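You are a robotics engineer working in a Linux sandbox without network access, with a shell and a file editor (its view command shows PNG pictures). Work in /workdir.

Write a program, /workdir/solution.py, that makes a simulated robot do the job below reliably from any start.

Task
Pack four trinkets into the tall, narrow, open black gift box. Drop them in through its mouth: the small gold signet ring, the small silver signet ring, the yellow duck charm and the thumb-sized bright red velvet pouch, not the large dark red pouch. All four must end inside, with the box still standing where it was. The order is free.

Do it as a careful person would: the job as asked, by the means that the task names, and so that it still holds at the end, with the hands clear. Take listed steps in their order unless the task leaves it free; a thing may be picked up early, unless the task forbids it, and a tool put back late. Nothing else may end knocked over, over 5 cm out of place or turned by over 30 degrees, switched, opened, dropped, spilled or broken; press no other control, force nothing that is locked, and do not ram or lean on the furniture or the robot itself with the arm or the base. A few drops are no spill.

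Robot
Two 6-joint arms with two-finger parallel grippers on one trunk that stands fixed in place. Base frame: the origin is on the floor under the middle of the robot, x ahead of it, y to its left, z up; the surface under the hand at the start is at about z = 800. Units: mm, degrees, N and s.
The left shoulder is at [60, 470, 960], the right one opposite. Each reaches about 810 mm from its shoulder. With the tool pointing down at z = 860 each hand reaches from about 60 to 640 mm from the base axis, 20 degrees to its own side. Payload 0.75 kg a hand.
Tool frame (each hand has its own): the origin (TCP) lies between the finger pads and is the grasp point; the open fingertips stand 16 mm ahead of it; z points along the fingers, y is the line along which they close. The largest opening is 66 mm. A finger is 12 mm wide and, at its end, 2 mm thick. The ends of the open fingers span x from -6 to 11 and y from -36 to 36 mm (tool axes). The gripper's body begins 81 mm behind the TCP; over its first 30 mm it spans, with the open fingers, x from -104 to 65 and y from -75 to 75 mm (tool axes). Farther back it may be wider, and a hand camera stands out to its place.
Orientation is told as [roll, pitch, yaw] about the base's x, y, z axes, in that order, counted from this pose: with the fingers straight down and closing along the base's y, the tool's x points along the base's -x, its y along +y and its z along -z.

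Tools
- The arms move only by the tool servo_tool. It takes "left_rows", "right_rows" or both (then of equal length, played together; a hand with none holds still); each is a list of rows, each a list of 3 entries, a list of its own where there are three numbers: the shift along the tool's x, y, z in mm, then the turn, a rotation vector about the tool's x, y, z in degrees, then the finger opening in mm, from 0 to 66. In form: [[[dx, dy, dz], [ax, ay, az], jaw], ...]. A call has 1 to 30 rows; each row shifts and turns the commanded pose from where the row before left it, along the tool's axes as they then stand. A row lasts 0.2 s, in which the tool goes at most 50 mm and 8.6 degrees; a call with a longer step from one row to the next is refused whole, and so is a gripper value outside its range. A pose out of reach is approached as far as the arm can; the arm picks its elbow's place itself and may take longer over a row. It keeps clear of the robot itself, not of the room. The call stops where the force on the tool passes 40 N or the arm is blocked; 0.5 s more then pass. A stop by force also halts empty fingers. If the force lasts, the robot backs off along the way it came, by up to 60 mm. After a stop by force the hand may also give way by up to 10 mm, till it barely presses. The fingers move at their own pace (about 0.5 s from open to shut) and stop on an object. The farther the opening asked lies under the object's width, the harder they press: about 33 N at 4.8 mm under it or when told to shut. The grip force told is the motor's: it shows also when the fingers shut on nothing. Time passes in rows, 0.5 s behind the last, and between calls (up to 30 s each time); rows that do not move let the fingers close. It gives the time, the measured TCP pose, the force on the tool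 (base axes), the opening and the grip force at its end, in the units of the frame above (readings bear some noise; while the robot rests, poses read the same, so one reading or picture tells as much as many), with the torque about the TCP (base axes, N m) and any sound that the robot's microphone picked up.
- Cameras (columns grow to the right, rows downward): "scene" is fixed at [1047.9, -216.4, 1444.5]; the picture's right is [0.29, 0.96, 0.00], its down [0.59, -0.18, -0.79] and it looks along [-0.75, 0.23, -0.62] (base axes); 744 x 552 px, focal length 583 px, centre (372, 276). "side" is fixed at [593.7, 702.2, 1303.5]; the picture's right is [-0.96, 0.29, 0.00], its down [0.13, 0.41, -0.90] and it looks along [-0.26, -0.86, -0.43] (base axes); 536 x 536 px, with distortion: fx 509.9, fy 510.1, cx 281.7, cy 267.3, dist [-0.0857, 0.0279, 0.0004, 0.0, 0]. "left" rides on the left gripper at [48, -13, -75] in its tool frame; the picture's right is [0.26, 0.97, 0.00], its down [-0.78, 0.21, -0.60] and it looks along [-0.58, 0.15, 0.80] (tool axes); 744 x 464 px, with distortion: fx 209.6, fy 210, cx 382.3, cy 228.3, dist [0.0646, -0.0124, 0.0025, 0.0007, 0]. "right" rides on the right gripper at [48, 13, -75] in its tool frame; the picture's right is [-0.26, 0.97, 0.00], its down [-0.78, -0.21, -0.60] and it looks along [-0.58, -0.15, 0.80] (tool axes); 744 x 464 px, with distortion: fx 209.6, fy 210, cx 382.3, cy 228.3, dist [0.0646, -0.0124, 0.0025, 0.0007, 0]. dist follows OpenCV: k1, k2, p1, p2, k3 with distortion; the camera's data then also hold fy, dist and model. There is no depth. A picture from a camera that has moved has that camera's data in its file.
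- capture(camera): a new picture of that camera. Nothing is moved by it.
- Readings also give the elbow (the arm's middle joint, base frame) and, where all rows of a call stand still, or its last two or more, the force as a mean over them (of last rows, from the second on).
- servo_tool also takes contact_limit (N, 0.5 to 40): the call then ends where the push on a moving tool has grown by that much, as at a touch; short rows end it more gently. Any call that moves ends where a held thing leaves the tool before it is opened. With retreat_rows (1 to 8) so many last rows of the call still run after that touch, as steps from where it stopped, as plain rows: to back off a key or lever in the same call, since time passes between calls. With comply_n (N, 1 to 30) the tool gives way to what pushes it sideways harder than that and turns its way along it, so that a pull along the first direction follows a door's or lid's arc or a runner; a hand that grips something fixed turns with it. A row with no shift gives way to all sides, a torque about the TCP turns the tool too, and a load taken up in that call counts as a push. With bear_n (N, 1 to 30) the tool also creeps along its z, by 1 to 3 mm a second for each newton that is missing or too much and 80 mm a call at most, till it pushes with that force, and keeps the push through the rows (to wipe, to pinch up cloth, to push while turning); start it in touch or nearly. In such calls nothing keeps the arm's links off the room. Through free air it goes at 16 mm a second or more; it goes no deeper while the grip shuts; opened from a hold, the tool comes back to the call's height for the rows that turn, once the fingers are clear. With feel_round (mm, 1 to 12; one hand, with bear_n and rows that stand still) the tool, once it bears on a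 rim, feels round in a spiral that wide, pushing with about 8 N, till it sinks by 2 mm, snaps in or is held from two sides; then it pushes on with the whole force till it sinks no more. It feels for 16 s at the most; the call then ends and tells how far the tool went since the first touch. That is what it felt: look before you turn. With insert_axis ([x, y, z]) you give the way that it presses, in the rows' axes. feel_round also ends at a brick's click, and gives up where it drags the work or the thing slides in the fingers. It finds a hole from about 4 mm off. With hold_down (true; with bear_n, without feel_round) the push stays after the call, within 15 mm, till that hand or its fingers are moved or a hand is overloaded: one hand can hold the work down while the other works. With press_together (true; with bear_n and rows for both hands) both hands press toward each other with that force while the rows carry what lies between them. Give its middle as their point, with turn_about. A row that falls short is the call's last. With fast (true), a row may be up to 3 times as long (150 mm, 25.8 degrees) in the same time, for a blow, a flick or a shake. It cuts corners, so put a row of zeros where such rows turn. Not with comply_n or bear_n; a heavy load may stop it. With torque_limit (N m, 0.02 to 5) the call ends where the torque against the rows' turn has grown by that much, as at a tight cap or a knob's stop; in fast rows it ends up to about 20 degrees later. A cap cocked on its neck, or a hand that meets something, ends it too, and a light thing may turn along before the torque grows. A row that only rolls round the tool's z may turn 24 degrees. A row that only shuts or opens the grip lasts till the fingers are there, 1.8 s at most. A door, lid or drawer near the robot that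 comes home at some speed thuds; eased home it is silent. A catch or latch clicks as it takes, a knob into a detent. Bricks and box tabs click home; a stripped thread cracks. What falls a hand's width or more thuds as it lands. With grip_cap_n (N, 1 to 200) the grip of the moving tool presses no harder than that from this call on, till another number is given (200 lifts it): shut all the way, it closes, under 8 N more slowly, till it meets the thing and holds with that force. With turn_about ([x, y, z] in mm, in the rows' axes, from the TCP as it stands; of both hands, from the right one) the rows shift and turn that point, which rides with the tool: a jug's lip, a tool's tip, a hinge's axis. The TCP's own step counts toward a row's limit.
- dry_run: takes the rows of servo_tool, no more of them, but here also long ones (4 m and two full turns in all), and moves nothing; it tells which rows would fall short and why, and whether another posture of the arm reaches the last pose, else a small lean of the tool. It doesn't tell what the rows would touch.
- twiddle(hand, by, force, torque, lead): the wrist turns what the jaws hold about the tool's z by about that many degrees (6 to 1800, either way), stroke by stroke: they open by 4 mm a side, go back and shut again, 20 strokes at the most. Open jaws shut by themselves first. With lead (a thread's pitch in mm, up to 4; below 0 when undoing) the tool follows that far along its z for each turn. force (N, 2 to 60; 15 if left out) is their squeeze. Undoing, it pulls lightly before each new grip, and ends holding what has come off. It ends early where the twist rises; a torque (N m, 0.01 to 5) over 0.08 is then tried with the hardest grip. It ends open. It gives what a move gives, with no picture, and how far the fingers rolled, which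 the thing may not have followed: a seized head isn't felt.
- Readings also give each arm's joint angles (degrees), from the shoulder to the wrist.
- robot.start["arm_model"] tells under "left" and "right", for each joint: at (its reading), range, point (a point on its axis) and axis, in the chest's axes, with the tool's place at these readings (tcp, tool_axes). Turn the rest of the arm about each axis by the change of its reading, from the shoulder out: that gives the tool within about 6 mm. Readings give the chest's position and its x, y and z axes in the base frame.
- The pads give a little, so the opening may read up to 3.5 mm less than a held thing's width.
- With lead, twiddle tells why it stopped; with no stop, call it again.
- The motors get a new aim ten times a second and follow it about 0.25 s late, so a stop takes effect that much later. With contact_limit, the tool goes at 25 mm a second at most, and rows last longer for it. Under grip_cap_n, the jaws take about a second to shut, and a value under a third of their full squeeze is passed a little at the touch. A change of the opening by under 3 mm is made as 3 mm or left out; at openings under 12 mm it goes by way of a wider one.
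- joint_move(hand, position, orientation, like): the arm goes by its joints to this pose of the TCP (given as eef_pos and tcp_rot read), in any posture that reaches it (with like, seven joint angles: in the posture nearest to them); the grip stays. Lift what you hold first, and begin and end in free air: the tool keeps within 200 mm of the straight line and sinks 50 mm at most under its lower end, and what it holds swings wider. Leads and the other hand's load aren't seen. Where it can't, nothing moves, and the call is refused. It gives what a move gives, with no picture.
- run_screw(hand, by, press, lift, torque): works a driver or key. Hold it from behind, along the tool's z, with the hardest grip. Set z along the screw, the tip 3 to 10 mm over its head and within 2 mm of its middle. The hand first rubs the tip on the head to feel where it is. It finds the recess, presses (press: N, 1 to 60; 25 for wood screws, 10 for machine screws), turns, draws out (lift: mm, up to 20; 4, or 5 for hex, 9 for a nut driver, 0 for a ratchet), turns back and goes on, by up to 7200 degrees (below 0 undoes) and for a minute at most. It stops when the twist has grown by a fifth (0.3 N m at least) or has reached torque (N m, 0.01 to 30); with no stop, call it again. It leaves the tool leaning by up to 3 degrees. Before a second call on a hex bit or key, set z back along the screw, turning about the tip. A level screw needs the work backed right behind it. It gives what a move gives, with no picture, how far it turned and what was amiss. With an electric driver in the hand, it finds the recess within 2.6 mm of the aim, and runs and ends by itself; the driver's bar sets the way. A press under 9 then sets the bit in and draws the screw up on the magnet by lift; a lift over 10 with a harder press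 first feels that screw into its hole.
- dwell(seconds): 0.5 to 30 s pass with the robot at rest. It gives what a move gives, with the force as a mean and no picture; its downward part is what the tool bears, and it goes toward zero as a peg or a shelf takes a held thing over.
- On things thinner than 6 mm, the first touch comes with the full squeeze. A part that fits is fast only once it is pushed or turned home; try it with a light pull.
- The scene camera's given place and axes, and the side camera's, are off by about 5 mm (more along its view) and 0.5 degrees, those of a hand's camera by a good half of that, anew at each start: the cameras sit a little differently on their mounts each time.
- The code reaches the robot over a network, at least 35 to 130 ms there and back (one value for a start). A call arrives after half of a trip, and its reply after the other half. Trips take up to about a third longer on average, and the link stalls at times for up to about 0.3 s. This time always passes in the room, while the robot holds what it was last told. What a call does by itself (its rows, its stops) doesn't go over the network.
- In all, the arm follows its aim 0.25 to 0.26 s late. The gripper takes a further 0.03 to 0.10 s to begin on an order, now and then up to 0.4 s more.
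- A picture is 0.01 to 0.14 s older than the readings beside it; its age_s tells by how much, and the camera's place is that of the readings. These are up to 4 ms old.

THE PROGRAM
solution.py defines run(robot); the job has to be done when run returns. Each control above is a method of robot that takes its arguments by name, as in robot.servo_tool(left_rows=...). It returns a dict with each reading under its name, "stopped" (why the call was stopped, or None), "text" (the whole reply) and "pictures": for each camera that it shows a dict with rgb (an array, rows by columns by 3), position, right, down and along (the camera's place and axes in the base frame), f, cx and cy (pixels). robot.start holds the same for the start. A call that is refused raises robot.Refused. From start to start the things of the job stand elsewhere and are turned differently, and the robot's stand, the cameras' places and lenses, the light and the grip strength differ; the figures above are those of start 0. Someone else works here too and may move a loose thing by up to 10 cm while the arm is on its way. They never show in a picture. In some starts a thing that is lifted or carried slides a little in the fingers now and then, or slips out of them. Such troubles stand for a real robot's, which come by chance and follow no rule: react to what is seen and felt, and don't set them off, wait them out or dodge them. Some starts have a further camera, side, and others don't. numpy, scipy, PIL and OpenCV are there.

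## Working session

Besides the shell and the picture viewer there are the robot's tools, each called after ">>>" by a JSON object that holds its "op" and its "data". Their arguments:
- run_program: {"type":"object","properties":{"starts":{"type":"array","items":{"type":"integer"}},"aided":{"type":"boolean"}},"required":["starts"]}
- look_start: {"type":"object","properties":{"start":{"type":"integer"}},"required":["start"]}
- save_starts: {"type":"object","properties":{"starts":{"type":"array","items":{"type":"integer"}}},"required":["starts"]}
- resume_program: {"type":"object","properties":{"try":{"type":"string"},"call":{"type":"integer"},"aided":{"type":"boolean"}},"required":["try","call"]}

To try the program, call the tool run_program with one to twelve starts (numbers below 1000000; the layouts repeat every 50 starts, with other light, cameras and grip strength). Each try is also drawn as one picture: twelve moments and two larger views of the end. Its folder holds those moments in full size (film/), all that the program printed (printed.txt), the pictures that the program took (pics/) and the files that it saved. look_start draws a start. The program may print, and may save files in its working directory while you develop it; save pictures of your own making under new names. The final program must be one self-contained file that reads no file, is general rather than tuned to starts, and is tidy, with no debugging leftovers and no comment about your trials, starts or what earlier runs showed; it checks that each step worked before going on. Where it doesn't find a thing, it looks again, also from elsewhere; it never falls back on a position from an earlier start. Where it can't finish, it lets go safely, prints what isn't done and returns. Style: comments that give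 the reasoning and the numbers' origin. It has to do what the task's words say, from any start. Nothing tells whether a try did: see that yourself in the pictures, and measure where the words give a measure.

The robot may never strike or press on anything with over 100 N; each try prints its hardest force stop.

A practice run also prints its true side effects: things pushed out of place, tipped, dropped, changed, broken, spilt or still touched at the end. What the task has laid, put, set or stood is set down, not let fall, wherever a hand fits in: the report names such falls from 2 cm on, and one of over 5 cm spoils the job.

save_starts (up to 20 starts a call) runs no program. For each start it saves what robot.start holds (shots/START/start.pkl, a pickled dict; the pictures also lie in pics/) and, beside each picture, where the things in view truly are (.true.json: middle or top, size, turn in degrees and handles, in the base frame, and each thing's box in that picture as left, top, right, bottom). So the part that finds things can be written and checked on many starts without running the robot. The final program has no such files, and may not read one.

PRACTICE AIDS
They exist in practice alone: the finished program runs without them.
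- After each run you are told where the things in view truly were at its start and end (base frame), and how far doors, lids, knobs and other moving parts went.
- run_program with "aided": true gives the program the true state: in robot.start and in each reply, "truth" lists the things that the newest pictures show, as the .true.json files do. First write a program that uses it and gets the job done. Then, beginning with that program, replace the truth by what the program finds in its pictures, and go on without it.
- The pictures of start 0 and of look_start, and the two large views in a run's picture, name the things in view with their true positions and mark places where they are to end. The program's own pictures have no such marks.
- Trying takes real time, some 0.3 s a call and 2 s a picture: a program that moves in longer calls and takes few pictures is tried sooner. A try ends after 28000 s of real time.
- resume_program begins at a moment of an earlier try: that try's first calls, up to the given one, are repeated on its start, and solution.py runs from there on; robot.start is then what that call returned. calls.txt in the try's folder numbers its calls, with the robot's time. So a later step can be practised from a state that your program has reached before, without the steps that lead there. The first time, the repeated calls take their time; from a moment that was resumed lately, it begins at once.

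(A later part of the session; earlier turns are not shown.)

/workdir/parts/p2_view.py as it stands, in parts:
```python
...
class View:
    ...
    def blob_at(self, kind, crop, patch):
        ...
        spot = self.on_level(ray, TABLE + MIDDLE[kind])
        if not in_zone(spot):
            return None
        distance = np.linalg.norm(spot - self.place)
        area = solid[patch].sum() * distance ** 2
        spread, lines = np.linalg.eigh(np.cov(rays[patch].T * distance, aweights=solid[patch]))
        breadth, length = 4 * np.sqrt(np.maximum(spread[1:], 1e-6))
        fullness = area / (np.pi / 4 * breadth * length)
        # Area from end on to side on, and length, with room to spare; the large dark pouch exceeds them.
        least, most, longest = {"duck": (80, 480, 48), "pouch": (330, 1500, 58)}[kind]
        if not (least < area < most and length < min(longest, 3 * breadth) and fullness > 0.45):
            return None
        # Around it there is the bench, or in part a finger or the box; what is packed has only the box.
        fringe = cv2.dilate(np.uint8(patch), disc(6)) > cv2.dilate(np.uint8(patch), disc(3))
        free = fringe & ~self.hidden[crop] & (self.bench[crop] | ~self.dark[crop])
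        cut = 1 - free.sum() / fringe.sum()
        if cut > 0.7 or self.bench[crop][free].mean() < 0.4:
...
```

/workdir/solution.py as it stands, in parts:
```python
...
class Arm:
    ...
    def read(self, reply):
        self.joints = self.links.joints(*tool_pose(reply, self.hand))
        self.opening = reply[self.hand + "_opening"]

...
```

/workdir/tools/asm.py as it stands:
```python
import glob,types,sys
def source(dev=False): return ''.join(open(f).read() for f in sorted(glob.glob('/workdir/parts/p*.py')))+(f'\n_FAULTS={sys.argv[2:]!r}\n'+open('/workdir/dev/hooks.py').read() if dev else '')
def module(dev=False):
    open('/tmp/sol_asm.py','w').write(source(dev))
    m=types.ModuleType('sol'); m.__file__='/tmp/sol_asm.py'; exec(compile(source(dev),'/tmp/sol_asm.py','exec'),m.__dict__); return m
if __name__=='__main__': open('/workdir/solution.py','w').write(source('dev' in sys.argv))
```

```bash
cd /workdir; cat parts/p7*.py parts/p8*.py
```

```text
# ---------------------------------------------------------------- choosing poses

def hand_axes(yaw, lean):
    """Fingers level with each other, leaning from straight down toward yaw, away from the camera."""
    return turn([0, 0, yaw]) @ turn([0, -lean, 0]) @ np.diag([-1.0, 1.0, -1.0])


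def block(*spans):
    """Points on the faces of a block, 13 mm apart at most."""
    grid = np.stack(np.meshgrid(*(np.linspace(a, b, int((b - a) / 13) + 2) for a, b in spans)), -1)
    grid = grid.reshape(-1, 3)
    return grid[((grid == grid.min(0)) | (grid == grid.max(0))).any(1)]


# Rail, hand camera, the housing opposite it, and wrist, in tool axes.
BODY = np.concatenate([block((-30, 36), (-75, 75), (-110, -81)), block((36, 65), (-25, 25), (-110, -72)),
                       block((-104, -30), (-25, 25), (-140, -97)), block((-35, 35), (-35, 35), (-200, -110))])
# The face of a fingertip: 9 mm wide at its end, 16 mm ahead of the TCP.
PAD = np.array([[2.6 + across * (4.6 + 0.34 * back), 0, 16 - back]
                for back in np.arange(0.0, 25.0) for across in np.linspace(-1, 1, 11)])
ORIENTATIONS = [(lean, hand_axes(yaw, lean)) for yaw in range(-180, 180, 10) for lean in range(-45, 60, 4)]


def finger_points(opening):
    """Points along the edges of both fingers, closest near the tips."""
    sections = np.concatenate([finger_outline(opening, side) for side in (-1, 1)], axis=1)
    return np.concatenate([np.linspace(a, b, 11 if i == 0 else 3).reshape(-1, 3)
                           for i, (a, b) in enumerate(zip(sections, sections[1:]))])


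def lowest_tip(place, axes):
    return place[2] + (PAD @ axes[2]).min()


def way_out(axes):
    """The way in and out, per mm of height. It leans half as much as the hand, which keeps its end in view."""
    return (UP - axes[:, 2]) / (1 - axes[2, 2])


def grip_place(kind, spot, axes, height=0.0):
    """The TCP for a grip, or height above it on the way in.

    The part of the pads that is level with the thing's widest girth is centred on it.
    """
    pad = PAD @ axes.T
    table = pad[:, 2].min() - TIP_LIFT[kind]
    level = pad[abs(pad[:, 2] - table - GIRTH[kind]) < 2.5].mean(0)
    return np.array([spot[0] - level[0], spot[1] - level[1], TABLE - table]) + way_out(axes) * height


def drop_place(box, load, axes, height):
    """The TCP that has the load (tool axes) over the box's middle, the tips height above the rim."""
    return np.r_[(box[:3] - axes @ load)[:2], TABLE + BOX_HEIGHT + height - (PAD @ axes.T)[:, 2].min()]


def off_box(box, points):
    """Distance of points from the box."""
    local = abs((points - box[:3]) @ turn([0, 0, box[3]]))
    outside = np.linalg.norm(np.maximum(local[..., :2] - BOX_HALF, 0), axis=-1)
    return np.hypot(outside, np.maximum(points[..., 2] - TABLE - BOX_HEIGHT, 0))


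def strain(joints):
    """Cost of a posture: infinite near the joints' ends, and rising as the arm stretches."""
    _, shoulder, elbow, roll, wrist, spin = joints
    if not (-25 < shoulder < 76 and 26 < elbow < 135 and abs(roll) < 100 and 14 < wrist < 118 and abs(spin) < 165):
        return np.inf
    return (max(0, 45 - elbow) / 12) ** 2 + (max(0, 30 - wrist) / 12) ** 2 + (roll / 60) ** 2 + (spin / 110) ** 2


def effort(arm, place, axes):
    """Cost of a pose: its posture's, and more within about 25 degrees of each shunned orientation."""
    return strain(arm.solve(place, axes)) + sum(2 * np.exp((np.sum(axes * was) - 3) / 0.2) for was in arm.shunned)


def cheapest(options, extra):
    """The (cost, option) that is cheapest once the costly extra(option) is added."""
    best = np.inf, None
    for cost, option in sorted(options, key=lambda pair: pair[0]):
        if cost >= best[0]:
            break
        cost += extra(option)
        if cost < best[0]:
            best = cost, option
    return best


def plan_grip(arm, kind, spot, box, clutter, across=lambda axes: 0.0):
    """(cost, axes) of the best grip at spot; across(axes) adds a cost of the closing line's own."""
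    hand = np.concatenate([finger_points(JAW[kind]), BODY])

    def crowding(axes):
        places = np.array([grip_place(kind, spot, axes, height) for height in (0, 25, 50)])
        points = places[:, None] + hand @ axes.T
        room, above = off_box(box, points).min(), points[0, -len(BODY):, 2].min() - TABLE
        if room < 5 or above < 8 or strain(arm.solve(grip_place(kind, spot, axes, HOVER), axes)) == np.inf:
            return np.inf
        # The hand is placed to about 5 mm, so each 5 mm that a 20 mm gap lacks weighs more than the last.
        return ((max(0, 22 - room) / 5) ** 2 + (max(0, 20 - clutter(points).min()) / 5) ** 2
                + (max(0, 25 - above) / 8) ** 2)

    return cheapest([(effort(arm, grip_place(kind, spot, axes), axes) + (lean / 25) ** 2 + across(axes), axes)
                     for lean, axes in ORIENTATIONS], crowding)


def plan_view(arm, spot):
    """(place, axes) from which the hand camera sees spot clear of the fingers, 230 mm away; or None."""
    toward = spot - arm.links.shoulder
    for lean in range(10, 60, 5):
        axes = hand_axes(np.degrees(np.arctan2(toward[1], toward[0])), lean)
        place = np.r_[spot[:2], TABLE] - axes @ [30, 0, 150]
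        place[2] = max(place[2], TABLE + HOVER + 10)
        if strain(arm.solve(place, axes)) < np.inf:
            return place, axes
    return None


def plan_drop(arm, box, load, gripped):
    """(cost, axes) of the best pose over the box; it keeps the load about as level as it was gripped."""
    def overhead(axes):
        return 0 if strain(arm.solve(drop_place(box, load, axes, OVER_RIM), axes)) < np.inf else np.inf

    # A lean toward the camera would put the box behind the fingers and their load.
    return cheapest([(effort(arm, drop_place(box, load, axes, 0), axes) + (lean / 30) ** 2
                      + 2 * np.sum((axes[2] - gripped[2]) ** 2), axes)
                     for lean, axes in ORIENTATIONS if lean > 0], overhead)


# ---------------------------------------------------------------- the job

class Job:
    """Finds, picks and drops one trinket after another, and tries again where a step fails."""

    # Per trinket: far more than a move, a slip and a hand-over together take.
    TRIES = 10

    def __init__(self, robot):
        self.robot, self.world = robot, World(robot)
        self.arms = list(self.world.arms.values())
        for camera in self.world.fixed + list(HANDS):
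            self.world.look(camera, robot.start["pictures"][camera])

    @property
    def box(self):
        return self.world.belief["box"]

    def other(self, arm):
        return next(each for each in self.arms if each is not arm)

    def open_work(self):
        """The trinkets still worth a try; none once the search for the box has been given up."""
        return [thing for thing in self.world.trinkets
                if thing.state != "packed" and max(thing.tries, self.world.box.tries) < self.TRIES]

    def pack(self):
        """The whole job. Every round ends with both hands at a safe height."""
        self.attempt(self.overview)
        while self.open_work():
            # What is in a hand comes first, what is lost last.
            thing = min(self.open_work(), key=lambda each: (each.state != "held", each.state == "lost", each.tries))
            thing.tries += 1
            # One failure may be chance; after the second, the hand comes at it in another way.
            if not self.attempt(self.deliver, thing) and thing.tries > 1:
                for arm in self.arms:
                    arm.shunned += [] if arm.parked else [arm.pose()[1]]
            if thing.state == "held":
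                self.attempt(self.check_hold, thing)
            for arm in self.arms:
                self.attempt(self.rise, arm)
            if thing.state == "held" and thing not in self.open_work():
                # What can't be packed goes back to where it was picked up.
                self.attempt(self.set_down, thing, thing.left_at, thing.gripped)
                self.attempt(self.rise, thing.arm)
            if not self.open_work():
                # This clears the hands away, and would show anything that has missed the mouth.
                self.attempt(self.overview)

    def attempt(self, step, *arguments):
        """Runs a step and tells whether it worked. A ValueError is a fit that broke down on a picture."""
        try:
            step(*arguments)
        except (Setback, self.robot.Refused, ValueError) as setback:
            print(f"Setback: {setback}")
            return False
        return True

    def overview(self):
        """Takes both arms out of the way and looks with every camera."""
        # The arm that is farther to its own side goes first, to make room for the other.
        for arm in sorted(self.arms, key=lambda arm: -arm.pose()[0][1] * arm.side):
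            arm.park()
        for camera in self.world.fixed + list(HANDS):
            self.world.look(camera)

    def rise(self, arm):
        """Back up the way in, to the height at which the hand passes over everything near."""
        place, axes = arm.pose()
        missing = TABLE + HOVER - lowest_tip(place, axes)
        if missing > 25:
            arm.go(place + way_out(axes) * missing, axes, 15)
        if not arm.holds():
            arm.jaw = 66.0

    def search(self, thing):
        """Looks for a lost thing from afar, then with a hand camera over one place after another."""
        world = self.world
        self.overview()
        # A hand camera makes out a ring up to about 150 mm from the place it looks at, so these overlap.
        places = [np.array([x, y, TABLE]) for x in (290, 450, 600) for y in (-280, -95, 95, 280)]
        if thing.left_at is not None:
            places = sorted(places + [thing.left_at], key=lambda place: apart(place, thing.left_at))
        for place in places:
            if thing.state != "lost":
                return
            arm = min(self.arms, key=lambda arm: apart(arm.links.shoulder, place))
            pose = plan_view(arm, place)
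            if pose:
                self.other(arm).park()
                arm.go(*pose)
                world.look(arm.hand)
        if thing.state != "lost":
            return
        if thing.over_mouth:
            print(f"The {thing.name} left the fingers over the box and is not on the bench, so it counts as inside.")
            thing.state = "packed"
            return
        # What was ruled out from near gets another chance; a search in vain counts as several tries.
        world.phantoms.clear()
        thing.tries += 3
        raise Setback(f"the {thing.name} is nowhere to be seen")

    def deliver(self, thing):
        """Takes a thing from its present state as far toward the box as one arm can."""
        for wanted in (self.world.box, thing):
            if wanted.state == "lost":
                self.search(wanted)
        if thing.state == "lying":
            self.pick(thing)
        if thing.state == "held":
            self.rise(thing.arm)
            self.check_hold(thing)
            self.other(thing.arm).park()
            direct, relayed = self.ways_to_box(thing.arm, thing.load, thing.gripped)
            halfway = self.relay_spot(thing) if relayed < direct else None
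            if halfway:
                self.set_down(thing, *halfway)
            else:
                self.drop(thing)

    def ways_to_box(self, arm, load, gripped):
        """The costs of the drop by this arm, and by way of the bench and the other arm."""
        return (plan_drop(arm, self.box, load, gripped)[0],
                plan_drop(self.other(arm), self.box, load, gripped)[0] + RELAY_COST)

    def choose(self, thing):
        """(arm, grip axes) of the easiest way to bring the thing into the box."""
        spot = self.world.spot(thing)
        clutter = self.world.clutter(spot, self.world.latest.values())
        ways = []
        for arm in self.arms:
            cost, axes = plan_grip(arm, thing.kind, spot, self.box, clutter)
            if axes is not None:
                load = (spot - grip_place(thing.kind, spot, axes)) @ axes
                ways.append((cost + min(self.ways_to_box(arm, load, axes)), arm, axes))
        if not ways:
            self.world.lose(thing, spot)
            raise Setback(f"no arm can grip the {thing.name} where it lies")
        return min(ways, key=lambda way: way[0])[1:]

    def descend(self, arm, target, axes, stations, check):
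        """Down a line, target(height), with check(height) at each station (height, leeway).

        It goes on from a station only with the hand within leeway mm of the line.
        """
        for height, leeway in stations:
            for again in range(4):
                if again:
                    # Small corrections make the joints stick and jump; a run-up moves them smoothly.
                    arm.go(target(height + 30), axes, 10)
                arm.ease(target(height), axes)
                check(height)
                place = arm.pose()[0]
                above = place[2] - target(0)[2]
                if apart(place, target(above)) < leeway and above < height + 2 * leeway:
                    break
            else:
                raise Setback(f"the {arm.hand} hand does not get in line")

    def pick(self, thing):
        """Ends with the thing in the fingers, still on the bench."""
        world, kind = self.world, thing.kind
        arm, axes = self.choose(thing)
        views, spot, merits = list(world.latest.values()), world.spot(thing), [0.0]

        def target(height):
            return grip_place(kind, world.spot(thing), axes, height)

        def check(height):
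            views.append(world.look(arm.hand))
            # The nearer the camera, the less a better view can shift the place.
            if apart(world.spot(thing), spot) > 10 + height / 4:
                raise Setback(f"the {thing.name} has been moved")
            if thing.seen_in is views[-1]:
                merits.append(thing.merit)
            elif height < HOVER and world.looks_bare(views[-1], thing):
                world.lose(thing, spot)
                raise Setback(f"the {thing.name} is gone from its place")
            # The hand goes no lower over a look-alike, which might be as tall as a jar.
            if height < HOVER and max(merits) < 0.7 * SURE[kind] and len(thing.witnesses) < 2:
                world.lose(thing, spot)
                world.phantoms.append((kind, spot))
                raise Setback(f"from near, that is not the {thing.name}")

        self.other(arm).park()
        arm.jaw = JAW[kind]
        arm.go(target(HOVER), axes)
        check(HOVER)
        spot, stretch = world.spot(thing), thing.stretch
        # What has toppled is best gripped across its length.
        _, axes = plan_grip(arm, kind, spot, self.box, world.clutter(spot, views),
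                            lambda axes: (stretch @ axes[:, 1] / 8) ** 2)
        if axes is None:
            raise Setback(f"no room to grip the {thing.name}")
        arm.go(target(HOVER - 20), axes)
        self.descend(arm, target, axes, ((100, 6), (50, 4)), check)
        for last in (False, False, True):
            self.descend(arm, target, axes, ((14, 2.5),), check)
            # A ring's band is only 4 mm high, so the fingertips go right down on the bench.
            self.sink(arm, target, axes, -10 if kind == "ring" else 0)
            check(0)
            # Shutting centres the thing between the fingers, but not across their 9 mm width.
            if last or abs((arm.pose()[0] - target(0)) @ np.cross(axes[:, 1], UP)) < 3:
                break
            arm.go(target(25), axes, 10)
        arm.set_jaw(0)
        if not arm.holds():
            arm.set_jaw(JAW[kind])
            raise Setback(f"the fingers missed the {thing.name}")
        place, turned = arm.pose()
        thing.state, thing.arm, thing.gripped, thing.left_at = "held", arm, axes, world.spot(thing)
        # Shutting has pushed it to the middle between the fingers.
        thing.load = (thing.left_at - place) @ turned * [1, 0, 1]

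    def sink(self, arm, target, axes, deepest):
        """Down to the height deepest in steps of 2.5 mm, or till the fingertips rest on the bench.

        They do when they stay 3 mm behind, a push of 2 to 5 N; where the bench is not
        expected yet it takes 6 mm, since a sticking joint lags too.
        """
        arm.go(target(8), axes, 5)
        tip = lowest_tip(*arm.pose())
        for height in np.arange(5.0, deepest - 1, -2.5):
            arm.go(target(height), axes, 5, learn=False)
            before, tip = tip, lowest_tip(*arm.pose())
            lag = tip - lowest_tip(target(height), axes)
            if before - tip < 1 and lag > np.clip(tip - TABLE + 1, 3, 6):
                self.world.touched_bench(arm)
                return

    def check_hold(self, thing):
        """A thing that slips out over the box or its edge may well have fallen in."""
        if not thing.arm.holds():
            place = thing.arm.pose()[0]
            self.world.lose(thing, place)
            thing.over_mouth = apart(place, self.box) < 70 and place[2] > TABLE + BOX_HEIGHT
            raise Setback(f"the {thing.name} slipped out of the fingers")

    def drop(self, thing):
        """Lowers the load into the box's mouth, lets go and rises again."""
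        world, arm = self.world, thing.arm
        _, axes = plan_drop(arm, self.box, thing.load, thing.gripped)
        if axes is None:
            raise Setback("the box is out of reach")
        box, views = self.box, []

        def target(height):
            return drop_place(self.box, thing.load, axes, height)

        def check(height):
            self.check_hold(thing)
            views.append(world.look(arm.hand))
            if apart(self.box, box) > 25:
                raise Setback("the box has been moved")
            if world.box.seen_in is not views[-1] and height < OVER_RIM:
                if world.looks_bare(views[-1], world.box) or not any(world.box.seen_in is view for view in views):
                    world.lose(world.box, box[:3])
                    raise Setback("the box is not under the hand")

        arm.go(target(OVER_RIM), axes, 20)
        check(OVER_RIM)
        # The tips go 2 mm into the mouth; a leaning finger would meet the rim, so it stays higher.
        self.descend(arm, target, axes, ((25, 4), (8 * abs(axes[2, 0]) - 2, 4)), check)
        # 5 mm a side frees the load and keeps the fingers off the rim of the 56 mm mouth.
        arm.set_jaw(arm.opening + 10)
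        thing.state, thing.over_mouth, arm.shunned = "packed", True, []
        arm.go(target(OVER_RIM), axes, 12)
        world.look(arm.hand)

    def relay_spot(self, thing):
        """(spot, axes) to stand the thing about upright on bare bench for the other arm; or None."""
        world, arm = self.world, thing.arm
        # Midway between the shoulders and about 600 mm from each, both hands reach with ease.
        middle = np.array([420.0, 0.0, thing.left_at[2]])
        clutter, edge = world.clutter(middle, world.latest.values()), world.front_edge()
        spots = [middle + [x, y, 0] for x in range(-140, 141, 20) for y in range(-140, 141, 20)
                 if middle[0] + x > edge + 70]
        neighbours = [world.spot(each) for each in [world.box] + world.trinkets if each.state == "lying"]
        spots = [spot for spot in spots if all(apart(spot, near) > 100 for near in neighbours)
                 and clutter(spot[None] * [1, 1, 0] + (TABLE + 10) * UP)[0] > 45]
        for spot in sorted(spots, key=lambda spot: apart(spot, middle))[:40]:
            cost, axes = plan_grip(arm, thing.kind, spot, self.box, clutter,
                                   lambda axes: 100 * np.sum((axes[2] - thing.gripped[2]) ** 2))
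            if cost + plan_grip(self.other(arm), thing.kind, spot, self.box, clutter)[0] < RELAY_COST:
                return spot, axes
        return None

    def set_down(self, thing, spot, axes):
        """Lowers the load to the bench before the fingers open."""
        arm = thing.arm

        def target(height):
            return grip_place(thing.kind, spot, axes, height)

        arm.go(target(HOVER), axes, 20)
        for height in (100, 50, 14):
            self.check_hold(thing)
            self.world.look(arm.hand)
            arm.ease(target(height), axes)
        self.sink(arm, target, axes, -2.5)
        arm.set_jaw(JAW[thing.kind])
        self.world.adopt(thing, spot)
        thing.over_mouth = False


def run(robot):
    job = Job(robot)
    job.pack()
    missing = [thing.name for thing in job.world.trinkets if thing.state != "packed"]
    print("Not in the box: " + ", ".join(missing) if missing else "All four trinkets are in the box.")
```

```bash
cd /workdir; python3 - <<'E'
p='parts/p2_view.py'; s=open(p).read()
a="# Area from end on to side on, and length, with room to spare; the large dark pouch exceeds them."
b="# Area from end on to side on, and length, with room to spare; larger things of the colour stay out."
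assert a in s; open(p,'w').write(s.replace(a,b))
E
python3 tools/asm.py; grep -c _FAULTS solution.py; grep -n "truth\|open(\|pickle\|imwrite" solution.py; python3 -c "import ast;ast.parse(open('solution.py').read())"; wc -l solution.py; md5sum solution.py; tail -8 solution.py
```

```text
0
1319 solution.py
599682f90baff71f33c1e0cb1c333ff7  solution.py
        thing.over_mouth = False


def run(robot):
    job = Job(robot)
    job.pack()
    missing = [thing.name for thing in job.world.trinkets if thing.state != "packed"]
    print("Not in the box: " + ", ".join(missing) if missing else "All four trinkets are in the box.")
```

>>> {"op": "run_program", "data": {"starts": [40,41,42,43,44,45,46,47,48,49], "aided": false}}

```text
start 40: the program ran to its end; ended at 249 s after 158 calls; force stops 0; side effects: none; picture: runs/016_start40/film.png
truly, at the start (base frame, mm): signet ring middle [305.0, 124.0, 803.0], turned 92.0 degrees; tall gift box middle [412.0, 52.0, 838.0], turned 154.0 degrees; signet ring middle [342.0, -62.0, 803.0], turned 61.0 degrees; duck charm middle [557.0, 134.0, 817.0], turned -37.0 degrees; velvet bead pouch middle [531.0, -138.0, 818.0], turned -90.0 degrees; red jar lid middle [565.0, 340.0, 867.0], turned -90.0 degrees; red bead jar middle [565.0, 340.0, 835.0], turned -90.0 degrees; wide shallow drawer middle [443.0, 61.0, 698.0], slid to 0.0 (shut 0.0, open 360.0); tall gift box lid middle [630.0, 50.0, 808.0], turned -90.0 degrees; blue jar lid middle [565.0, 415.0, 867.0], turned -90.0 degrees; blue bead jar middle [565.0, 415.0, 835.0], turned -90.0 degrees
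truly, at the end (base frame, mm): tall gift box middle [412.0, 52.0, 838.0], turned 153.0 degrees; velvet bead pouch middle [409.0, 41.0, 838.0], turned -78.0 degrees; red jar lid middle [565.0, 340.0, 867.0], turned -90.0 degrees; big satin scrunchie middle [350.0, -500.0, 815.0], turned -90.0 degrees; blue jar lid middle [565.0, 415.0, 867.0], turned -90.0 degrees; red bead jar middle [565.0, 340.0, 835.0], turned -90.0 degrees; white jar lid middle [565.0, 490.0, 867.0], turned -90.0 degrees; blue bead jar middle [565.0, 415.0, 835.0], turned -90.0 degrees; white bead jar middle [565.0, 490.0, 835.0], turned -90.0 degrees; index card middle [565.0, -420.0, 801.0], turned -90.0 degrees; small satin scrunchie middle [350.0, -630.0, 814.0], turned -90.0 degrees; spray bottle trigger middle [753.0, 335.0, 1025.0], turned to -0.0 degrees (shut 0.0, open 20.0); wing earring card middle [399.0, 654.0, 801.0], turned -90.0 degrees; bangle middle [570.0, 580.0, 803.0], turned -90.0 degrees; index card middle [660.0, -420.0, 801.0], turned -90.0 degrees; resin pendant middle [680.0, 340.0, 803.0], turned 0.0 degrees
truly, parts that move: wide shallow drawer slides from 0 (shut) to 360 (open) mm: 0 at the start, 0 to 0 on the way, 0 at the end; spray bottle trigger turns from 0 (shut) to 20 (open) degrees: -0 at the start, -0 to -0 on the way, -0 at the end; embosser lever turns from 0 (shut) to 45 (open) degrees: -0 at the start, -0 to -0 on the way, -0 at the end; tare key slides from 0 (shut) to 2 (open) mm: -0 at the start, -0 to -0 on the way, -0 at the end
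All four trinkets are in the box.

start 41: the program ran to its end; ended at 300 s after 180 calls; force stops 0; side effects: none; picture: runs/016_start41/film.png
truly, at the start (base frame, mm): signet ring middle [308.0, 118.0, 803.0], turned -85.0 degrees; tall gift box middle [455.0, -24.0, 838.0], turned -51.0 degrees; signet ring middle [375.0, -31.0, 803.0], turned -33.0 degrees; duck charm middle [498.0, 202.0, 817.0], turned 94.0 degrees; velvet bead pouch middle [479.0, -141.0, 818.0], turned 42.0 degrees; red jar lid middle [515.0, 290.0, 867.0], turned -90.0 degrees; red bead jar middle [515.0, 290.0, 835.0], turned -90.0 degrees; blue jar lid middle [515.0, 365.0, 867.0], turned -90.0 degrees; blue bead jar middle [515.0, 365.0, 835.0], turned -90.0 degrees; tall gift box lid middle [580.0, 0.0, 808.0], turned -90.0 degrees; wide shallow drawer middle [393.0, 11.0, 698.0], slid to 0.0 (shut 0.0, open 360.0); white jar lid middle [515.0, 440.0, 867.0], turned -90.0 degrees; spray bottle trigger middle [703.0, 285.0, 1025.0], turned to -0.0 degrees (shut 0.0, open 20.0); resin pendant middle [630.0, 290.0, 803.0], turned 0.0 degrees; resin pendant middle [630.0, 345.0, 803.0], turned 0.0 degrees
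truly, at the end (base frame, mm): tall gift box middle [455.0, -24.0, 838.0], turned -51.0 degrees; velvet bead pouch middle [471.0, -27.0, 824.0], turned 61.0 degrees; blue jar lid middle [515.0, 365.0, 867.0], turned -90.0 degrees; red jar lid middle [515.0, 290.0, 867.0], turned -90.0 degrees; white jar lid middle [515.0, 440.0, 867.0], turned -90.0 degrees; blue bead jar middle [515.0, 365.0, 835.0], turned -90.0 degrees; red bead jar middle [515.0, 290.0, 835.0], turned -90.0 degrees; white bead jar middle [515.0, 440.0, 835.0], turned -90.0 degrees; big satin scrunchie middle [300.0, -550.0, 815.0], turned -90.0 degrees; index card middle [515.0, -470.0, 801.0], turned -90.0 degrees; spray bottle trigger middle [703.0, 285.0, 1025.0], turned to -0.0 degrees (shut 0.0, open 20.0); bangle middle [520.0, 530.0, 803.0], turned -90.0 degrees; resin pendant middle [630.0, 345.0, 803.0], turned 0.0 degrees; resin pendant middle [630.0, 290.0, 803.0], turned 0.0 degrees; resin pendant middle [630.0, 400.0, 803.0], turned 0.0 degrees; index card middle [610.0, -470.0, 801.0], turned -90.0 degrees
truly, parts that move: wide shallow drawer slides from 0 (shut) to 360 (open) mm: 0 at the start, 0 to 0 on the way, 0 at the end; spray bottle trigger turns from 0 (shut) to 20 (open) degrees: -0 at the start, -0 to -0 on the way, -0 at the end; tare key slides from 0 (shut) to 2 (open) mm: -0 at the start, -0 to -0 on the way, -0 at the end; embosser lever turns from 0 (shut) to 45 (open) degrees: -0 at the start, -0 to -0 on the way, -0 at the end
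Setback: the second ring is gone from its place
All four trinkets are in the box.

start 42: the program ran to its end; ended at 308 s after 183 calls; force stops 0; side effects: none; picture: runs/016_start42/film.png
truly, at the start (base frame, mm): signet ring middle [347.0, 186.0, 803.0], turned 49.0 degrees; tall gift box middle [428.0, 37.0, 838.0], turned -160.0 degrees; signet ring middle [337.0, -243.0, 803.0], turned 26.0 degrees; duck charm middle [665.0, 121.0, 817.0], turned -171.0 degrees; velvet bead pouch middle [516.0, -183.0, 818.0], turned -108.0 degrees; red jar lid middle [565.0, 290.0, 867.0], turned -90.0 degrees; red bead jar middle [565.0, 290.0, 835.0], turned -90.0 degrees; blue jar lid middle [565.0, 365.0, 867.0], turned -90.0 degrees; blue bead jar middle [565.0, 365.0, 835.0], turned -90.0 degrees; wide shallow drawer middle [443.0, 11.0, 698.0], slid to 0.0 (shut 0.0, open 360.0); white jar lid middle [565.0, 440.0, 867.0], turned -90.0 degrees; tall gift box lid middle [630.0, 0.0, 808.0], turned -90.0 degrees; white bead jar middle [565.0, 440.0, 835.0], turned -90.0 degrees
truly, at the end (base frame, mm): tall gift box middle [428.0, 36.0, 838.0], turned -160.0 degrees; blue jar lid middle [565.0, 365.0, 867.0], turned -90.0 degrees; red jar lid middle [565.0, 290.0, 867.0], turned -90.0 degrees; white jar lid middle [565.0, 440.0, 867.0], turned -90.0 degrees; blue bead jar middle [565.0, 365.0, 835.0], turned -90.0 degrees; red bead jar middle [565.0, 290.0, 835.0], turned -90.0 degrees; big satin scrunchie middle [350.0, -550.0, 815.0], turned -90.0 degrees; white bead jar middle [565.0, 440.0, 835.0], turned -90.0 degrees; index card middle [565.0, -470.0, 801.0], turned -90.0 degrees; wing earring card middle [399.0, 604.0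, 801.0], turned -90.0 degrees; bangle middle [570.0, 530.0, 803.0], turned -90.0 degrees; spray bottle trigger middle [753.0, 285.0, 1025.0], turned to -0.0 degrees (shut 0.0, open 20.0); small satin scrunchie middle [350.0, -680.0, 814.0], turned -90.0 degrees; resin pendant middle [680.0, 345.0, 803.0], turned 0.0 degrees; resin pendant middle [680.0, 290.0, 803.0], turned 0.0 degrees
truly, parts that move: wide shallow drawer slides from 0 (shut) to 360 (open) mm: 0 at the start, 0 to 0 on the way, 0 at the end; spray bottle trigger turns from 0 (shut) to 20 (open) degrees: -0 at the start, -0 to -0 on the way, -0 at the end; embosser lever turns from 0 (shut) to 45 (open) degrees: -0 at the start, -0 to -0 on the way, -0 at the end; tare key slides from 0 (shut) to 2 (open) mm: -0 at the start, -0 to -0 on the way, -0 at the end
Setback: the second ring is gone from its place
All four trinkets are in the box.

start 43: the program ran to its end; ended at 289 s after 180 calls; force stops 0; side effects: none; picture: runs/016_start43/film.png
truly, at the start (base frame, mm): signet ring middle [350.0, 79.0, 803.0], turned 47.0 degrees; tall gift box middle [511.0, 25.0, 838.0], turned -172.0 degrees; signet ring middle [435.0, -119.0, 803.0], turned 67.0 degrees; duck charm middle [562.0, 89.0, 817.0], turned -85.0 degrees; velvet bead pouch middle [635.0, -126.0, 818.0], turned -11.0 degrees; wide shallow drawer middle [493.0, 11.0, 698.0], slid to 0.0 (shut 0.0, open 360.0)
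truly, at the end (base frame, mm): tall gift box middle [511.0, 25.0, 838.0], turned -172.0 degrees; velvet bead pouch middle [504.0, 26.0, 839.0], turned 56.0 degrees; big satin scrunchie middle [400.0, -550.0, 815.0], turned -90.0 degrees; blue jar lid middle [615.0, 365.0, 867.0], turned -90.0 degrees; red jar lid middle [615.0, 290.0, 867.0], turned -90.0 degrees; white jar lid middle [615.0, 440.0, 867.0], turned -90.0 degrees; blue bead jar middle [615.0, 365.0, 835.0], turned -90.0 degrees; red bead jar middle [615.0, 290.0, 835.0], turned -90.0 degrees; white bead jar middle [615.0, 440.0, 835.0], turned -90.0 degrees; wing earring card middle [449.0, 604.0, 801.0], turned -90.0 degrees; index card middle [615.0, -470.0, 801.0], turned -90.0 degrees; small satin scrunchie middle [400.0, -680.0, 814.0], turned -90.0 degrees; bangle middle [620.0, 530.0, 803.0], turned -90.0 degrees
truly, parts that move: wide shallow drawer slides from 0 (shut) to 360 (open) mm: 0 at the start, 0 to 0 on the way, 0 at the end; embosser lever turns from 0 (shut) to 45 (open) degrees: -0 at the start, -0 to -0 on the way, -0 at the end; spray bottle trigger turns from 0 (shut) to 20 (open) degrees: -0 at the start, -0 to -0 on the way, -0 at the end; tare key slides from 0 (shut) to 2 (open) mm: -0 at the start, -0 to -0 on the way, -0 at the end
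Setback: the pouch is gone from its place
All four trinkets are in the box.

start 44: the program ran to its end; ended at 230 s after 165 calls; force stops 0; side effects: none; picture: runs/016_start44/film.png
truly, at the start (base frame, mm): signet ring middle [446.0, 124.0, 803.0], turned 44.0 degrees; tall gift box middle [468.0, 5.0, 838.0], turned -4.0 degrees; signet ring middle [479.0, -136.0, 803.0], turned 164.0 degrees; duck charm middle [544.0, 5.0, 817.0], turned 107.0 degrees; velvet bead pouch middle [600.0, -114.0, 818.0], turned 114.0 degrees; red jar lid middle [565.0, 240.0, 867.0], turned -90.0 degrees; red bead jar middle [565.0, 240.0, 835.0], turned -90.0 degrees; tall gift box lid middle [630.0, -50.0, 808.0], turned -90.0 degrees; wide shallow drawer middle [443.0, -39.0, 698.0], slid to 0.0 (shut 0.0, open 360.0); blue jar lid middle [565.0, 315.0, 867.0], turned -90.0 degrees; pliers middle [708.0, -222.0, 808.0], turned -82.0 degrees; blue bead jar middle [565.0, 315.0, 835.0], turned -90.0 degrees; index card middle [565.0, -520.0, 801.0], turned -90.0 degrees
truly, at the end (base frame, mm): tall gift box middle [468.0, 5.0, 838.0], turned -4.0 degrees; duck charm middle [544.0, 5.0, 817.0], turned 107.0 degrees; velvet bead pouch middle [458.0, -2.0, 821.0], turned 120.0 degrees; blue jar lid middle [565.0, 315.0, 867.0], turned -90.0 degrees; white jar lid middle [565.0, 390.0, 867.0], turned -90.0 degrees; red jar lid middle [565.0, 240.0, 867.0], turned -90.0 degrees; blue bead jar middle [565.0, 315.0, 835.0], turned -90.0 degrees; white bead jar middle [565.0, 390.0, 835.0], turned -90.0 degrees; red bead jar middle [565.0, 240.0, 835.0], turned -90.0 degrees; wing earring card middle [399.0, 554.0, 801.0], turned -90.0 degrees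; big satin scrunchie middle [350.0, -600.0, 815.0], turned -90.0 degrees; bangle middle [570.0, 480.0, 803.0], turned -90.0 degrees; index card middle [565.0, -520.0, 801.0], turned -90.0 degrees; bangle middle [570.0, 565.0, 803.0], turned -90.0 degrees; spray bottle trigger middle [753.0, 235.0, 1025.0], turned to -0.0 degrees (shut 0.0, open 20.0); resin pendant middle [680.0, 350.0, 803.0], turned 0.0 degrees
truly, parts that move: wide shallow drawer slides from 0 (shut) to 360 (open) mm: 0 at the start, 0 to 0 on the way, 0 at the end; spray bottle trigger turns from 0 (shut) to 20 (open) degrees: -0 at the start, -0 to -0 on the way, -0 at the end; embosser lever turns from 0 (shut) to 45 (open) degrees: -0 at the start, -0 to -0 on the way, -0 at the end; tare key slides from 0 (shut) to 2 (open) mm: -0 at the start, -0 to -0 on the way, -0 at the end
Setback: no arm can grip the duck where it lies
Setback: no arm can grip the duck where it lies
Setback: no arm can grip the duck where it lies
Setback: no arm can grip the duck where it lies
Setback: no arm can grip the duck where it lies
Setback: no arm can grip the duck where it lies
Setback: no arm can grip the duck where it lies
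Setback: no arm can grip the duck where it lies
Setback: no arm can grip the duck where it lies
Setback: no arm can grip the duck where it lies
Not in the box: duck

start 45: the program ran to its end; ended at 286 s after 173 calls; force stops 0; side effects: none; picture: runs/016_start45/film.png
truly, at the start (base frame, mm): signet ring middle [323.0, 127.0, 803.0], turned 148.0 degrees; tall gift box middle [514.0, 94.0, 838.0], turned -84.0 degrees; signet ring middle [447.0, -144.0, 803.0], turned -164.0 degrees; duck charm middle [554.0, 223.0, 817.0], turned -32.0 degrees; velvet bead pouch middle [597.0, -137.0, 818.0], turned 99.0 degrees; red jar lid middle [565.0, 290.0, 867.0], turned -90.0 degrees; red bead jar middle [565.0, 290.0, 835.0], turned -90.0 degrees; blue jar lid middle [565.0, 365.0, 867.0], turned -90.0 degrees; wide shallow drawer middle [443.0, 11.0, 698.0], slid to 0.0 (shut 0.0, open 360.0); blue bead jar middle [565.0, 365.0, 835.0], turned -90.0 degrees; tall gift box lid middle [630.0, 0.0, 808.0], turned -90.0 degrees; white jar lid middle [565.0, 440.0, 867.0], turned -90.0 degrees
truly, at the end (base frame, mm): tall gift box middle [514.0, 94.0, 838.0], turned -84.0 degrees; velvet bead pouch middle [504.0, 91.0, 826.0], turned 132.0 degrees; blue jar lid middle [565.0, 365.0, 867.0], turned -90.0 degrees; red jar lid middle [565.0, 290.0, 867.0], turned -90.0 degrees; white jar lid middle [565.0, 440.0, 867.0], turned -90.0 degrees; blue bead jar middle [565.0, 365.0, 835.0], turned -90.0 degrees; red bead jar middle [565.0, 290.0, 835.0], turned -90.0 degrees; big satin scrunchie middle [350.0, -550.0, 815.0], turned -90.0 degrees; white bead jar middle [565.0, 440.0, 835.0], turned -90.0 degrees; wing earring card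 middle [399.0, 604.0, 801.0], turned -90.0 degrees; index card middle [565.0, -470.0, 801.0], turned -90.0 degrees; bangle middle [570.0, 530.0, 803.0], turned -90.0 degrees; spray bottle trigger middle [753.0, 285.0, 1025.0], turned to -0.0 degrees (shut 0.0, open 20.0); small satin scrunchie middle [350.0, -680.0, 814.0], turned -90.0 degrees; resin pendant middle [680.0, 345.0, 803.0], turned 0.0 degrees; resin pendant middle [680.0, 290.0, 803.0], turned 0.0 degrees
truly, parts that move: wide shallow drawer slides from 0 (shut) to 360 (open) mm: 0 at the start, 0 to 0 on the way, 0 at the end; spray bottle trigger turns from 0 (shut) to 20 (open) degrees: -0 at the start, -0 to -0 on the way, -0 at the end; embosser lever turns from 0 (shut) to 45 (open) degrees: -0 at the start, -0 to -0 on the way, -0 at the end; tare key slides from 0 (shut) to 2 (open) mm: -0 at the start, -0 to -0 on the way, -0 at the end
All four trinkets are in the box.

start 46: the program ran to its end; ended at 326 s after 190 calls; force stops 0; side effects: none; picture: runs/016_start46/film.png
truly, at the start (base frame, mm): signet ring middle [341.0, 30.0, 803.0], turned 178.0 degrees; tall gift box middle [505.0, 31.0, 838.0], turned 144.0 degrees; signet ring middle [368.0, -216.0, 803.0], turned 115.0 degrees; duck charm middle [570.0, 121.0, 817.0], turned -9.0 degrees; velvet bead pouch middle [579.0, -110.0, 818.0], turned -155.0 degrees; wide shallow drawer middle [443.0, 11.0, 698.0], slid to 0.0 (shut 0.0, open 360.0); red jar lid middle [565.0, 290.0, 867.0], turned -90.0 degrees; red bead jar middle [565.0, 290.0, 835.0], turned -90.0 degrees
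truly, at the end (base frame, mm): tall gift box middle [505.0, 31.0, 838.0], turned 144.0 degrees; blue jar lid middle [565.0, 365.0, 867.0], turned -90.0 degrees; red jar lid middle [565.0, 290.0, 867.0], turned -90.0 degrees; white jar lid middle [565.0, 440.0, 867.0], turned -90.0 degrees; big satin scrunchie middle [350.0, -550.0, 815.0], turned -90.0 degrees; blue bead jar middle [565.0, 365.0, 835.0], turned -90.0 degrees; red bead jar middle [565.0, 290.0, 835.0], turned -90.0 degrees; white bead jar middle [565.0, 440.0, 835.0], turned -90.0 degrees; index card middle [565.0, -470.0, 801.0], turned -90.0 degrees; wing earring card middle [399.0, 604.0, 801.0], turned -90.0 degrees; bangle middle [570.0, 530.0, 803.0], turned -90.0 degrees; spray bottle trigger middle [753.0, 285.0, 1025.0], turned to -0.0 degrees (shut 0.0, open 20.0); small satin scrunchie middle [350.0, -680.0, 814.0], turned -90.0 degrees; resin pendant middle [680.0, 345.0, 803.0], turned 0.0 degrees; resin pendant middle [680.0, 290.0, 803.0], turned 0.0 degrees
truly, parts that move: wide shallow drawer slides from 0 (shut) to 360 (open) mm: 0 at the start, 0 to 0 on the way, 0 at the end; spray bottle trigger turns from 0 (shut) to 20 (open) degrees: -0 at the start, -0 to -0 on the way, -0 at the end; tare key slides from 0 (shut) to 2 (open) mm: -0 at the start, -0 to -0 on the way, -0 at the end; embosser lever turns from 0 (shut) to 45 (open) degrees: -0 at the start, -0 to -0 on the way, -0 at the end
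Setback: the first ring is gone from its place
All four trinkets are in the box.

start 47: the program ran to its end; ended at 281 s after 172 calls; force stops 0; side effects: none; picture: runs/016_start47/film.png
truly, at the start (base frame, mm): signet ring middle [459.0, 18.0, 803.0], turned 141.0 degrees; tall gift box middle [386.0, 71.0, 838.0], turned -127.0 degrees; signet ring middle [396.0, -22.0, 803.0], turned -19.0 degrees; duck charm middle [573.0, 107.0, 817.0], turned 134.0 degrees; velvet bead pouch middle [468.0, -277.0, 818.0], turned -67.0 degrees; red jar lid middle [515.0, 240.0, 867.0], turned -90.0 degrees; red bead jar middle [515.0, 240.0, 835.0], turned -90.0 degrees; blue jar lid middle [515.0, 315.0, 867.0], turned -90.0 degrees; blue bead jar middle [515.0, 315.0, 835.0], turned -90.0 degrees; white jar lid middle [515.0, 390.0, 867.0], turned -90.0 degrees; tall gift box lid middle [580.0, -50.0, 808.0], turned -90.0 degrees; wide shallow drawer middle [393.0, -39.0, 698.0], slid to 0.0 (shut 0.0, open 360.0); white bead jar middle [515.0, 390.0, 835.0], turned -90.0 degrees; spray bottle trigger middle [703.0, 235.0, 1025.0], turned to -0.0 degrees (shut 0.0, open 20.0); resin pendant middle [630.0, 240.0, 803.0], turned 0.0 degrees; pliers middle [658.0, -222.0, 808.0], turned -82.0 degrees
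truly, at the end (base frame, mm): tall gift box middle [385.0, 72.0, 838.0], turned -127.0 degrees; velvet bead pouch middle [394.0, 60.0, 825.0], turned 0.0 degrees; blue jar lid middle [515.0, 315.0, 867.0], turned -90.0 degrees; white jar lid middle [515.0, 390.0, 867.0], turned -90.0 degrees; red jar lid middle [515.0, 240.0, 867.0], turned -90.0 degrees; blue bead jar middle [515.0, 315.0, 835.0], turned -90.0 degrees; white bead jar middle [515.0, 390.0, 835.0], turned -90.0 degrees; red bead jar middle [515.0, 240.0, 835.0], turned -90.0 degrees; wing earring card middle [349.0, 554.0, 801.0], turned -90.0 degrees; bangle middle [520.0, 480.0, 803.0], turned -90.0 degrees; big satin scrunchie middle [300.0, -600.0, 815.0], turned -90.0 degrees; spray bottle trigger middle [703.0, 235.0, 1025.0], turned to -0.0 degrees (shut 0.0, open 20.0); index card middle [515.0, -520.0, 801.0], turned -90.0 degrees; resin pendant middle [630.0, 350.0, 803.0], turned 0.0 degrees; resin pendant middle [630.0, 295.0, 803.0], turned 0.0 degrees; bangle middle [520.0, 565.0, 803.0], turned -90.0 degrees
truly, parts that move: wide shallow drawer slides from 0 (shut) to 360 (open) mm: 0 at the start, 0 to 0 on the way, 0 at the end; spray bottle trigger turns from 0 (shut) to 20 (open) degrees: -0 at the start, -0 to -0 on the way, -0 at the end; embosser lever turns from 0 (shut) to 45 (open) degrees: -0 at the start, -0 to -0 on the way, -0 at the end; tare key slides from 0 (shut) to 2 (open) mm: -0 at the start, -0 to -0 on the way, -0 at the end
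Setback: the first ring is gone from its place
All four trinkets are in the box.

start 48: the program ran to its end; ended at 251 s after 158 calls; force stops 0; side effects: none; picture: runs/016_start48/film.png
truly, at the start (base frame, mm): signet ring middle [304.0, 88.0, 803.0], turned -27.0 degrees; tall gift box middle [499.0, 28.0, 838.0], turned -160.0 degrees; signet ring middle [363.0, -28.0, 803.0], turned 86.0 degrees; duck charm middle [548.0, 127.0, 817.0], turned 35.0 degrees; velvet bead pouch middle [515.0, -68.0, 818.0], turned 50.0 degrees; red jar lid middle [565.0, 290.0, 867.0], turned -90.0 degrees; red bead jar middle [565.0, 290.0, 835.0], turned -90.0 degrees; blue jar lid middle [565.0, 365.0, 867.0], turned -90.0 degrees; blue bead jar middle [565.0, 365.0, 835.0], turned -90.0 degrees; white jar lid middle [565.0, 440.0, 867.0], turned -90.0 degrees; wide shallow drawer middle [443.0, 11.0, 698.0], slid to 0.0 (shut 0.0, open 360.0); tall gift box lid middle [630.0, 0.0, 808.0], turned -90.0 degrees
truly, at the end (base frame, mm): tall gift box middle [499.0, 28.0, 838.0], turned -160.0 degrees; blue jar lid middle [565.0, 365.0, 867.0], turned -90.0 degrees; red jar lid middle [565.0, 290.0, 867.0], turned -90.0 degrees; white jar lid middle [565.0, 440.0, 867.0], turned -90.0 degrees; blue bead jar middle [565.0, 365.0, 835.0], turned -90.0 degrees; red bead jar middle [565.0, 290.0, 835.0], turned -90.0 degrees; big satin scrunchie middle [350.0, -550.0, 815.0], turned -90.0 degrees; white bead jar middle [565.0, 440.0, 835.0], turned -90.0 degrees; index card middle [565.0, -470.0, 801.0], turned -90.0 degrees; wing earring card middle [399.0, 604.0, 801.0], turned -90.0 degrees; bangle middle [570.0, 530.0, 803.0], turned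 -90.0 degrees; spray bottle trigger middle [753.0, 285.0, 1025.0], turned to -0.0 degrees (shut 0.0, open 20.0); small satin scrunchie middle [350.0, -680.0, 814.0], turned -90.0 degrees; resin pendant middle [680.0, 345.0, 803.0], turned 0.0 degrees; resin pendant middle [680.0, 290.0, 803.0], turned 0.0 degrees; resin pendant middle [680.0, 400.0, 803.0], turned 0.0 degrees
truly, parts that move: wide shallow drawer slides from 0 (shut) to 360 (open) mm: 0 at the start, 0 to 0 on the way, 0 at the end; spray bottle trigger turns from 0 (shut) to 20 (open) degrees: -0 at the start, -0 to -0 on the way, -0 at the end; embosser lever turns from 0 (shut) to 45 (open) degrees: -0 at the start, -0 to -0 on the way, -0 at the end; tare key slides from 0 (shut) to 2 (open) mm: -0 at the start, -0 to -0 on the way, -0 at the end
All four trinkets are in the box.

start 49: the program ran to its end; ended at 284 s after 171 calls; force stops 0; side effects: none; picture: runs/016_start49/film.png
truly, at the start (base frame, mm): signet ring middle [368.0, 103.0, 803.0], turned -3.0 degrees; tall gift box middle [524.0, -101.0, 838.0], turned -98.0 degrees; signet ring middle [345.0, -112.0, 803.0], turned 108.0 degrees; duck charm middle [656.0, 148.0, 817.0], turned 61.0 degrees; velvet bead pouch middle [615.0, -237.0, 818.0], turned -7.0 degrees; wide shallow drawer middle [493.0, -39.0, 698.0], slid to 0.0 (shut 0.0, open 360.0); red jar lid middle [615.0, 240.0, 867.0], turned -90.0 degrees
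truly, at the end (base frame, mm): tall gift box middle [524.0, -101.0, 838.0], turned -98.0 degrees; velvet bead pouch middle [522.0, -90.0, 836.0], turned 14.0 degrees; blue jar lid middle [615.0, 315.0, 867.0], turned -90.0 degrees; white jar lid middle [615.0, 390.0, 867.0], turned -90.0 degrees; red jar lid middle [615.0, 240.0, 867.0], turned -90.0 degrees; wing earring card middle [449.0, 554.0, 801.0], turned -90.0 degrees; blue bead jar middle [615.0, 315.0, 835.0], turned -90.0 degrees; white bead jar middle [615.0, 390.0, 835.0], turned -90.0 degrees; big satin scrunchie middle [400.0, -600.0, 815.0], turned -90.0 degrees; red bead jar middle [615.0, 240.0, 835.0], turned -90.0 degrees; bangle middle [620.0, 480.0, 803.0], turned -90.0 degrees; index card middle [615.0, -520.0, 801.0], turned -90.0 degrees
truly, parts that move: wide shallow drawer slides from 0 (shut) to 360 (open) mm: 0 at the start, 0 to 0 on the way, 0 at the end; tare key slides from 0 (shut) to 2 (open) mm: -0 at the start, -0 to -0 on the way, -0 at the end; spray bottle trigger turns from 0 (shut) to 20 (open) degrees: -0 at the start, -0 to -0 on the way, -0 at the end; embosser lever turns from 0 (shut) to 45 (open) degrees: -0 at the start, -0 to -0 on the way, -0 at the end; counter plus key slides from 0 (shut) to 2 (open) mm: -0 at the start, -0 to -0 on the way, -0 at the end
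All four trinkets are in the box.
```

View /workdir/runs/016_start44/film.png

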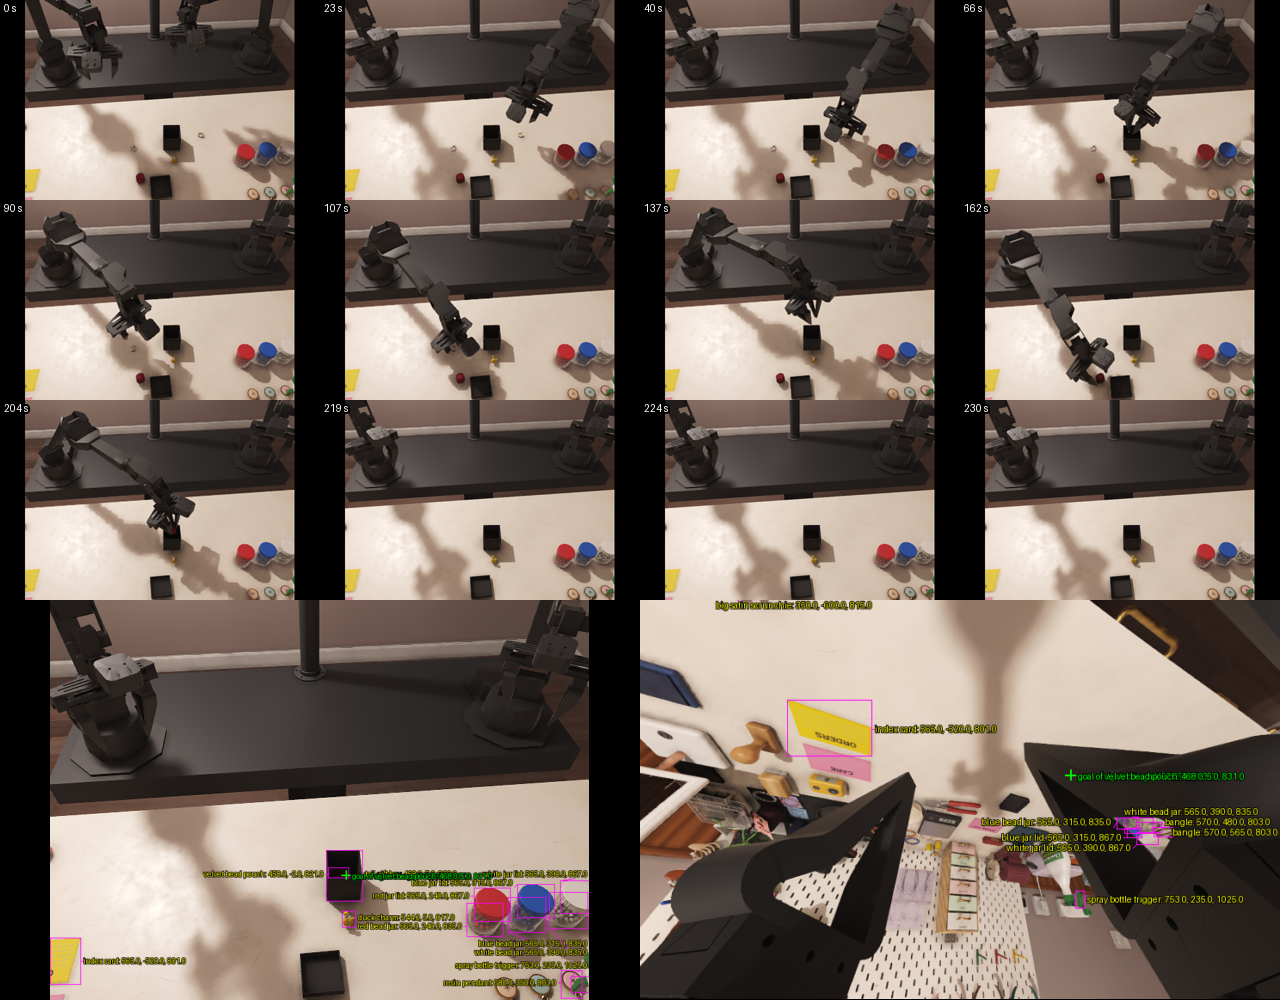

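```bash
cd /workdir; ls runs/016_start44 runs/016_start44/film; ls runs/016_start44/pics | wc -l; ls shots | tr '\n' ' '; ls tools dev; cp solution.py dev/solution_v016.py; cp -r parts parts_bak2
```

```text
runs/016_start44:
calls.txt
film
film.png
pics
printed.txt
solution.py

runs/016_start44/film:
00_0s.png
01_23s.png
02_40s.png
03_66s.png
04_90s.png
05_107s.png
06_137s.png
07_162s.png
08_204s.png
09_219s.png
10_224s.png
11_230s.png
146
0 1 10 11 12 13 14 15 16 17 18 19 2 20 21 22 23 24 25 26 27 28 29 3 30 31 32 33 34 35 36 37 38 39 4 5 6 7 8 9 dev:
hooks.py

tools:
asm.py
calib_fit.py
calib_obs.py
crops.py
data.py
ed.py
fit_fingers.py
kin.py
ls_truth.py
mk_clutter.py
mk_ringset.py
probe_head.py
pv.py
replay.py
sheet.py
t_appr.py
t_box.py
t_box2.py
t_boxmove.py
t_clut2.py
t_clut3.py
t_clutter.py
t_dbg.py
t_edge.py
t_end.py
t_false.py
t_fing.py
t_fixed.py
t_plan.py
t_red.py
t_red2.py
t_ring1.py
t_rings.py
t_ringset.py
t_size.py
t_slack.py
t_start.py
t_tip.py
tr.py
unused.py
```

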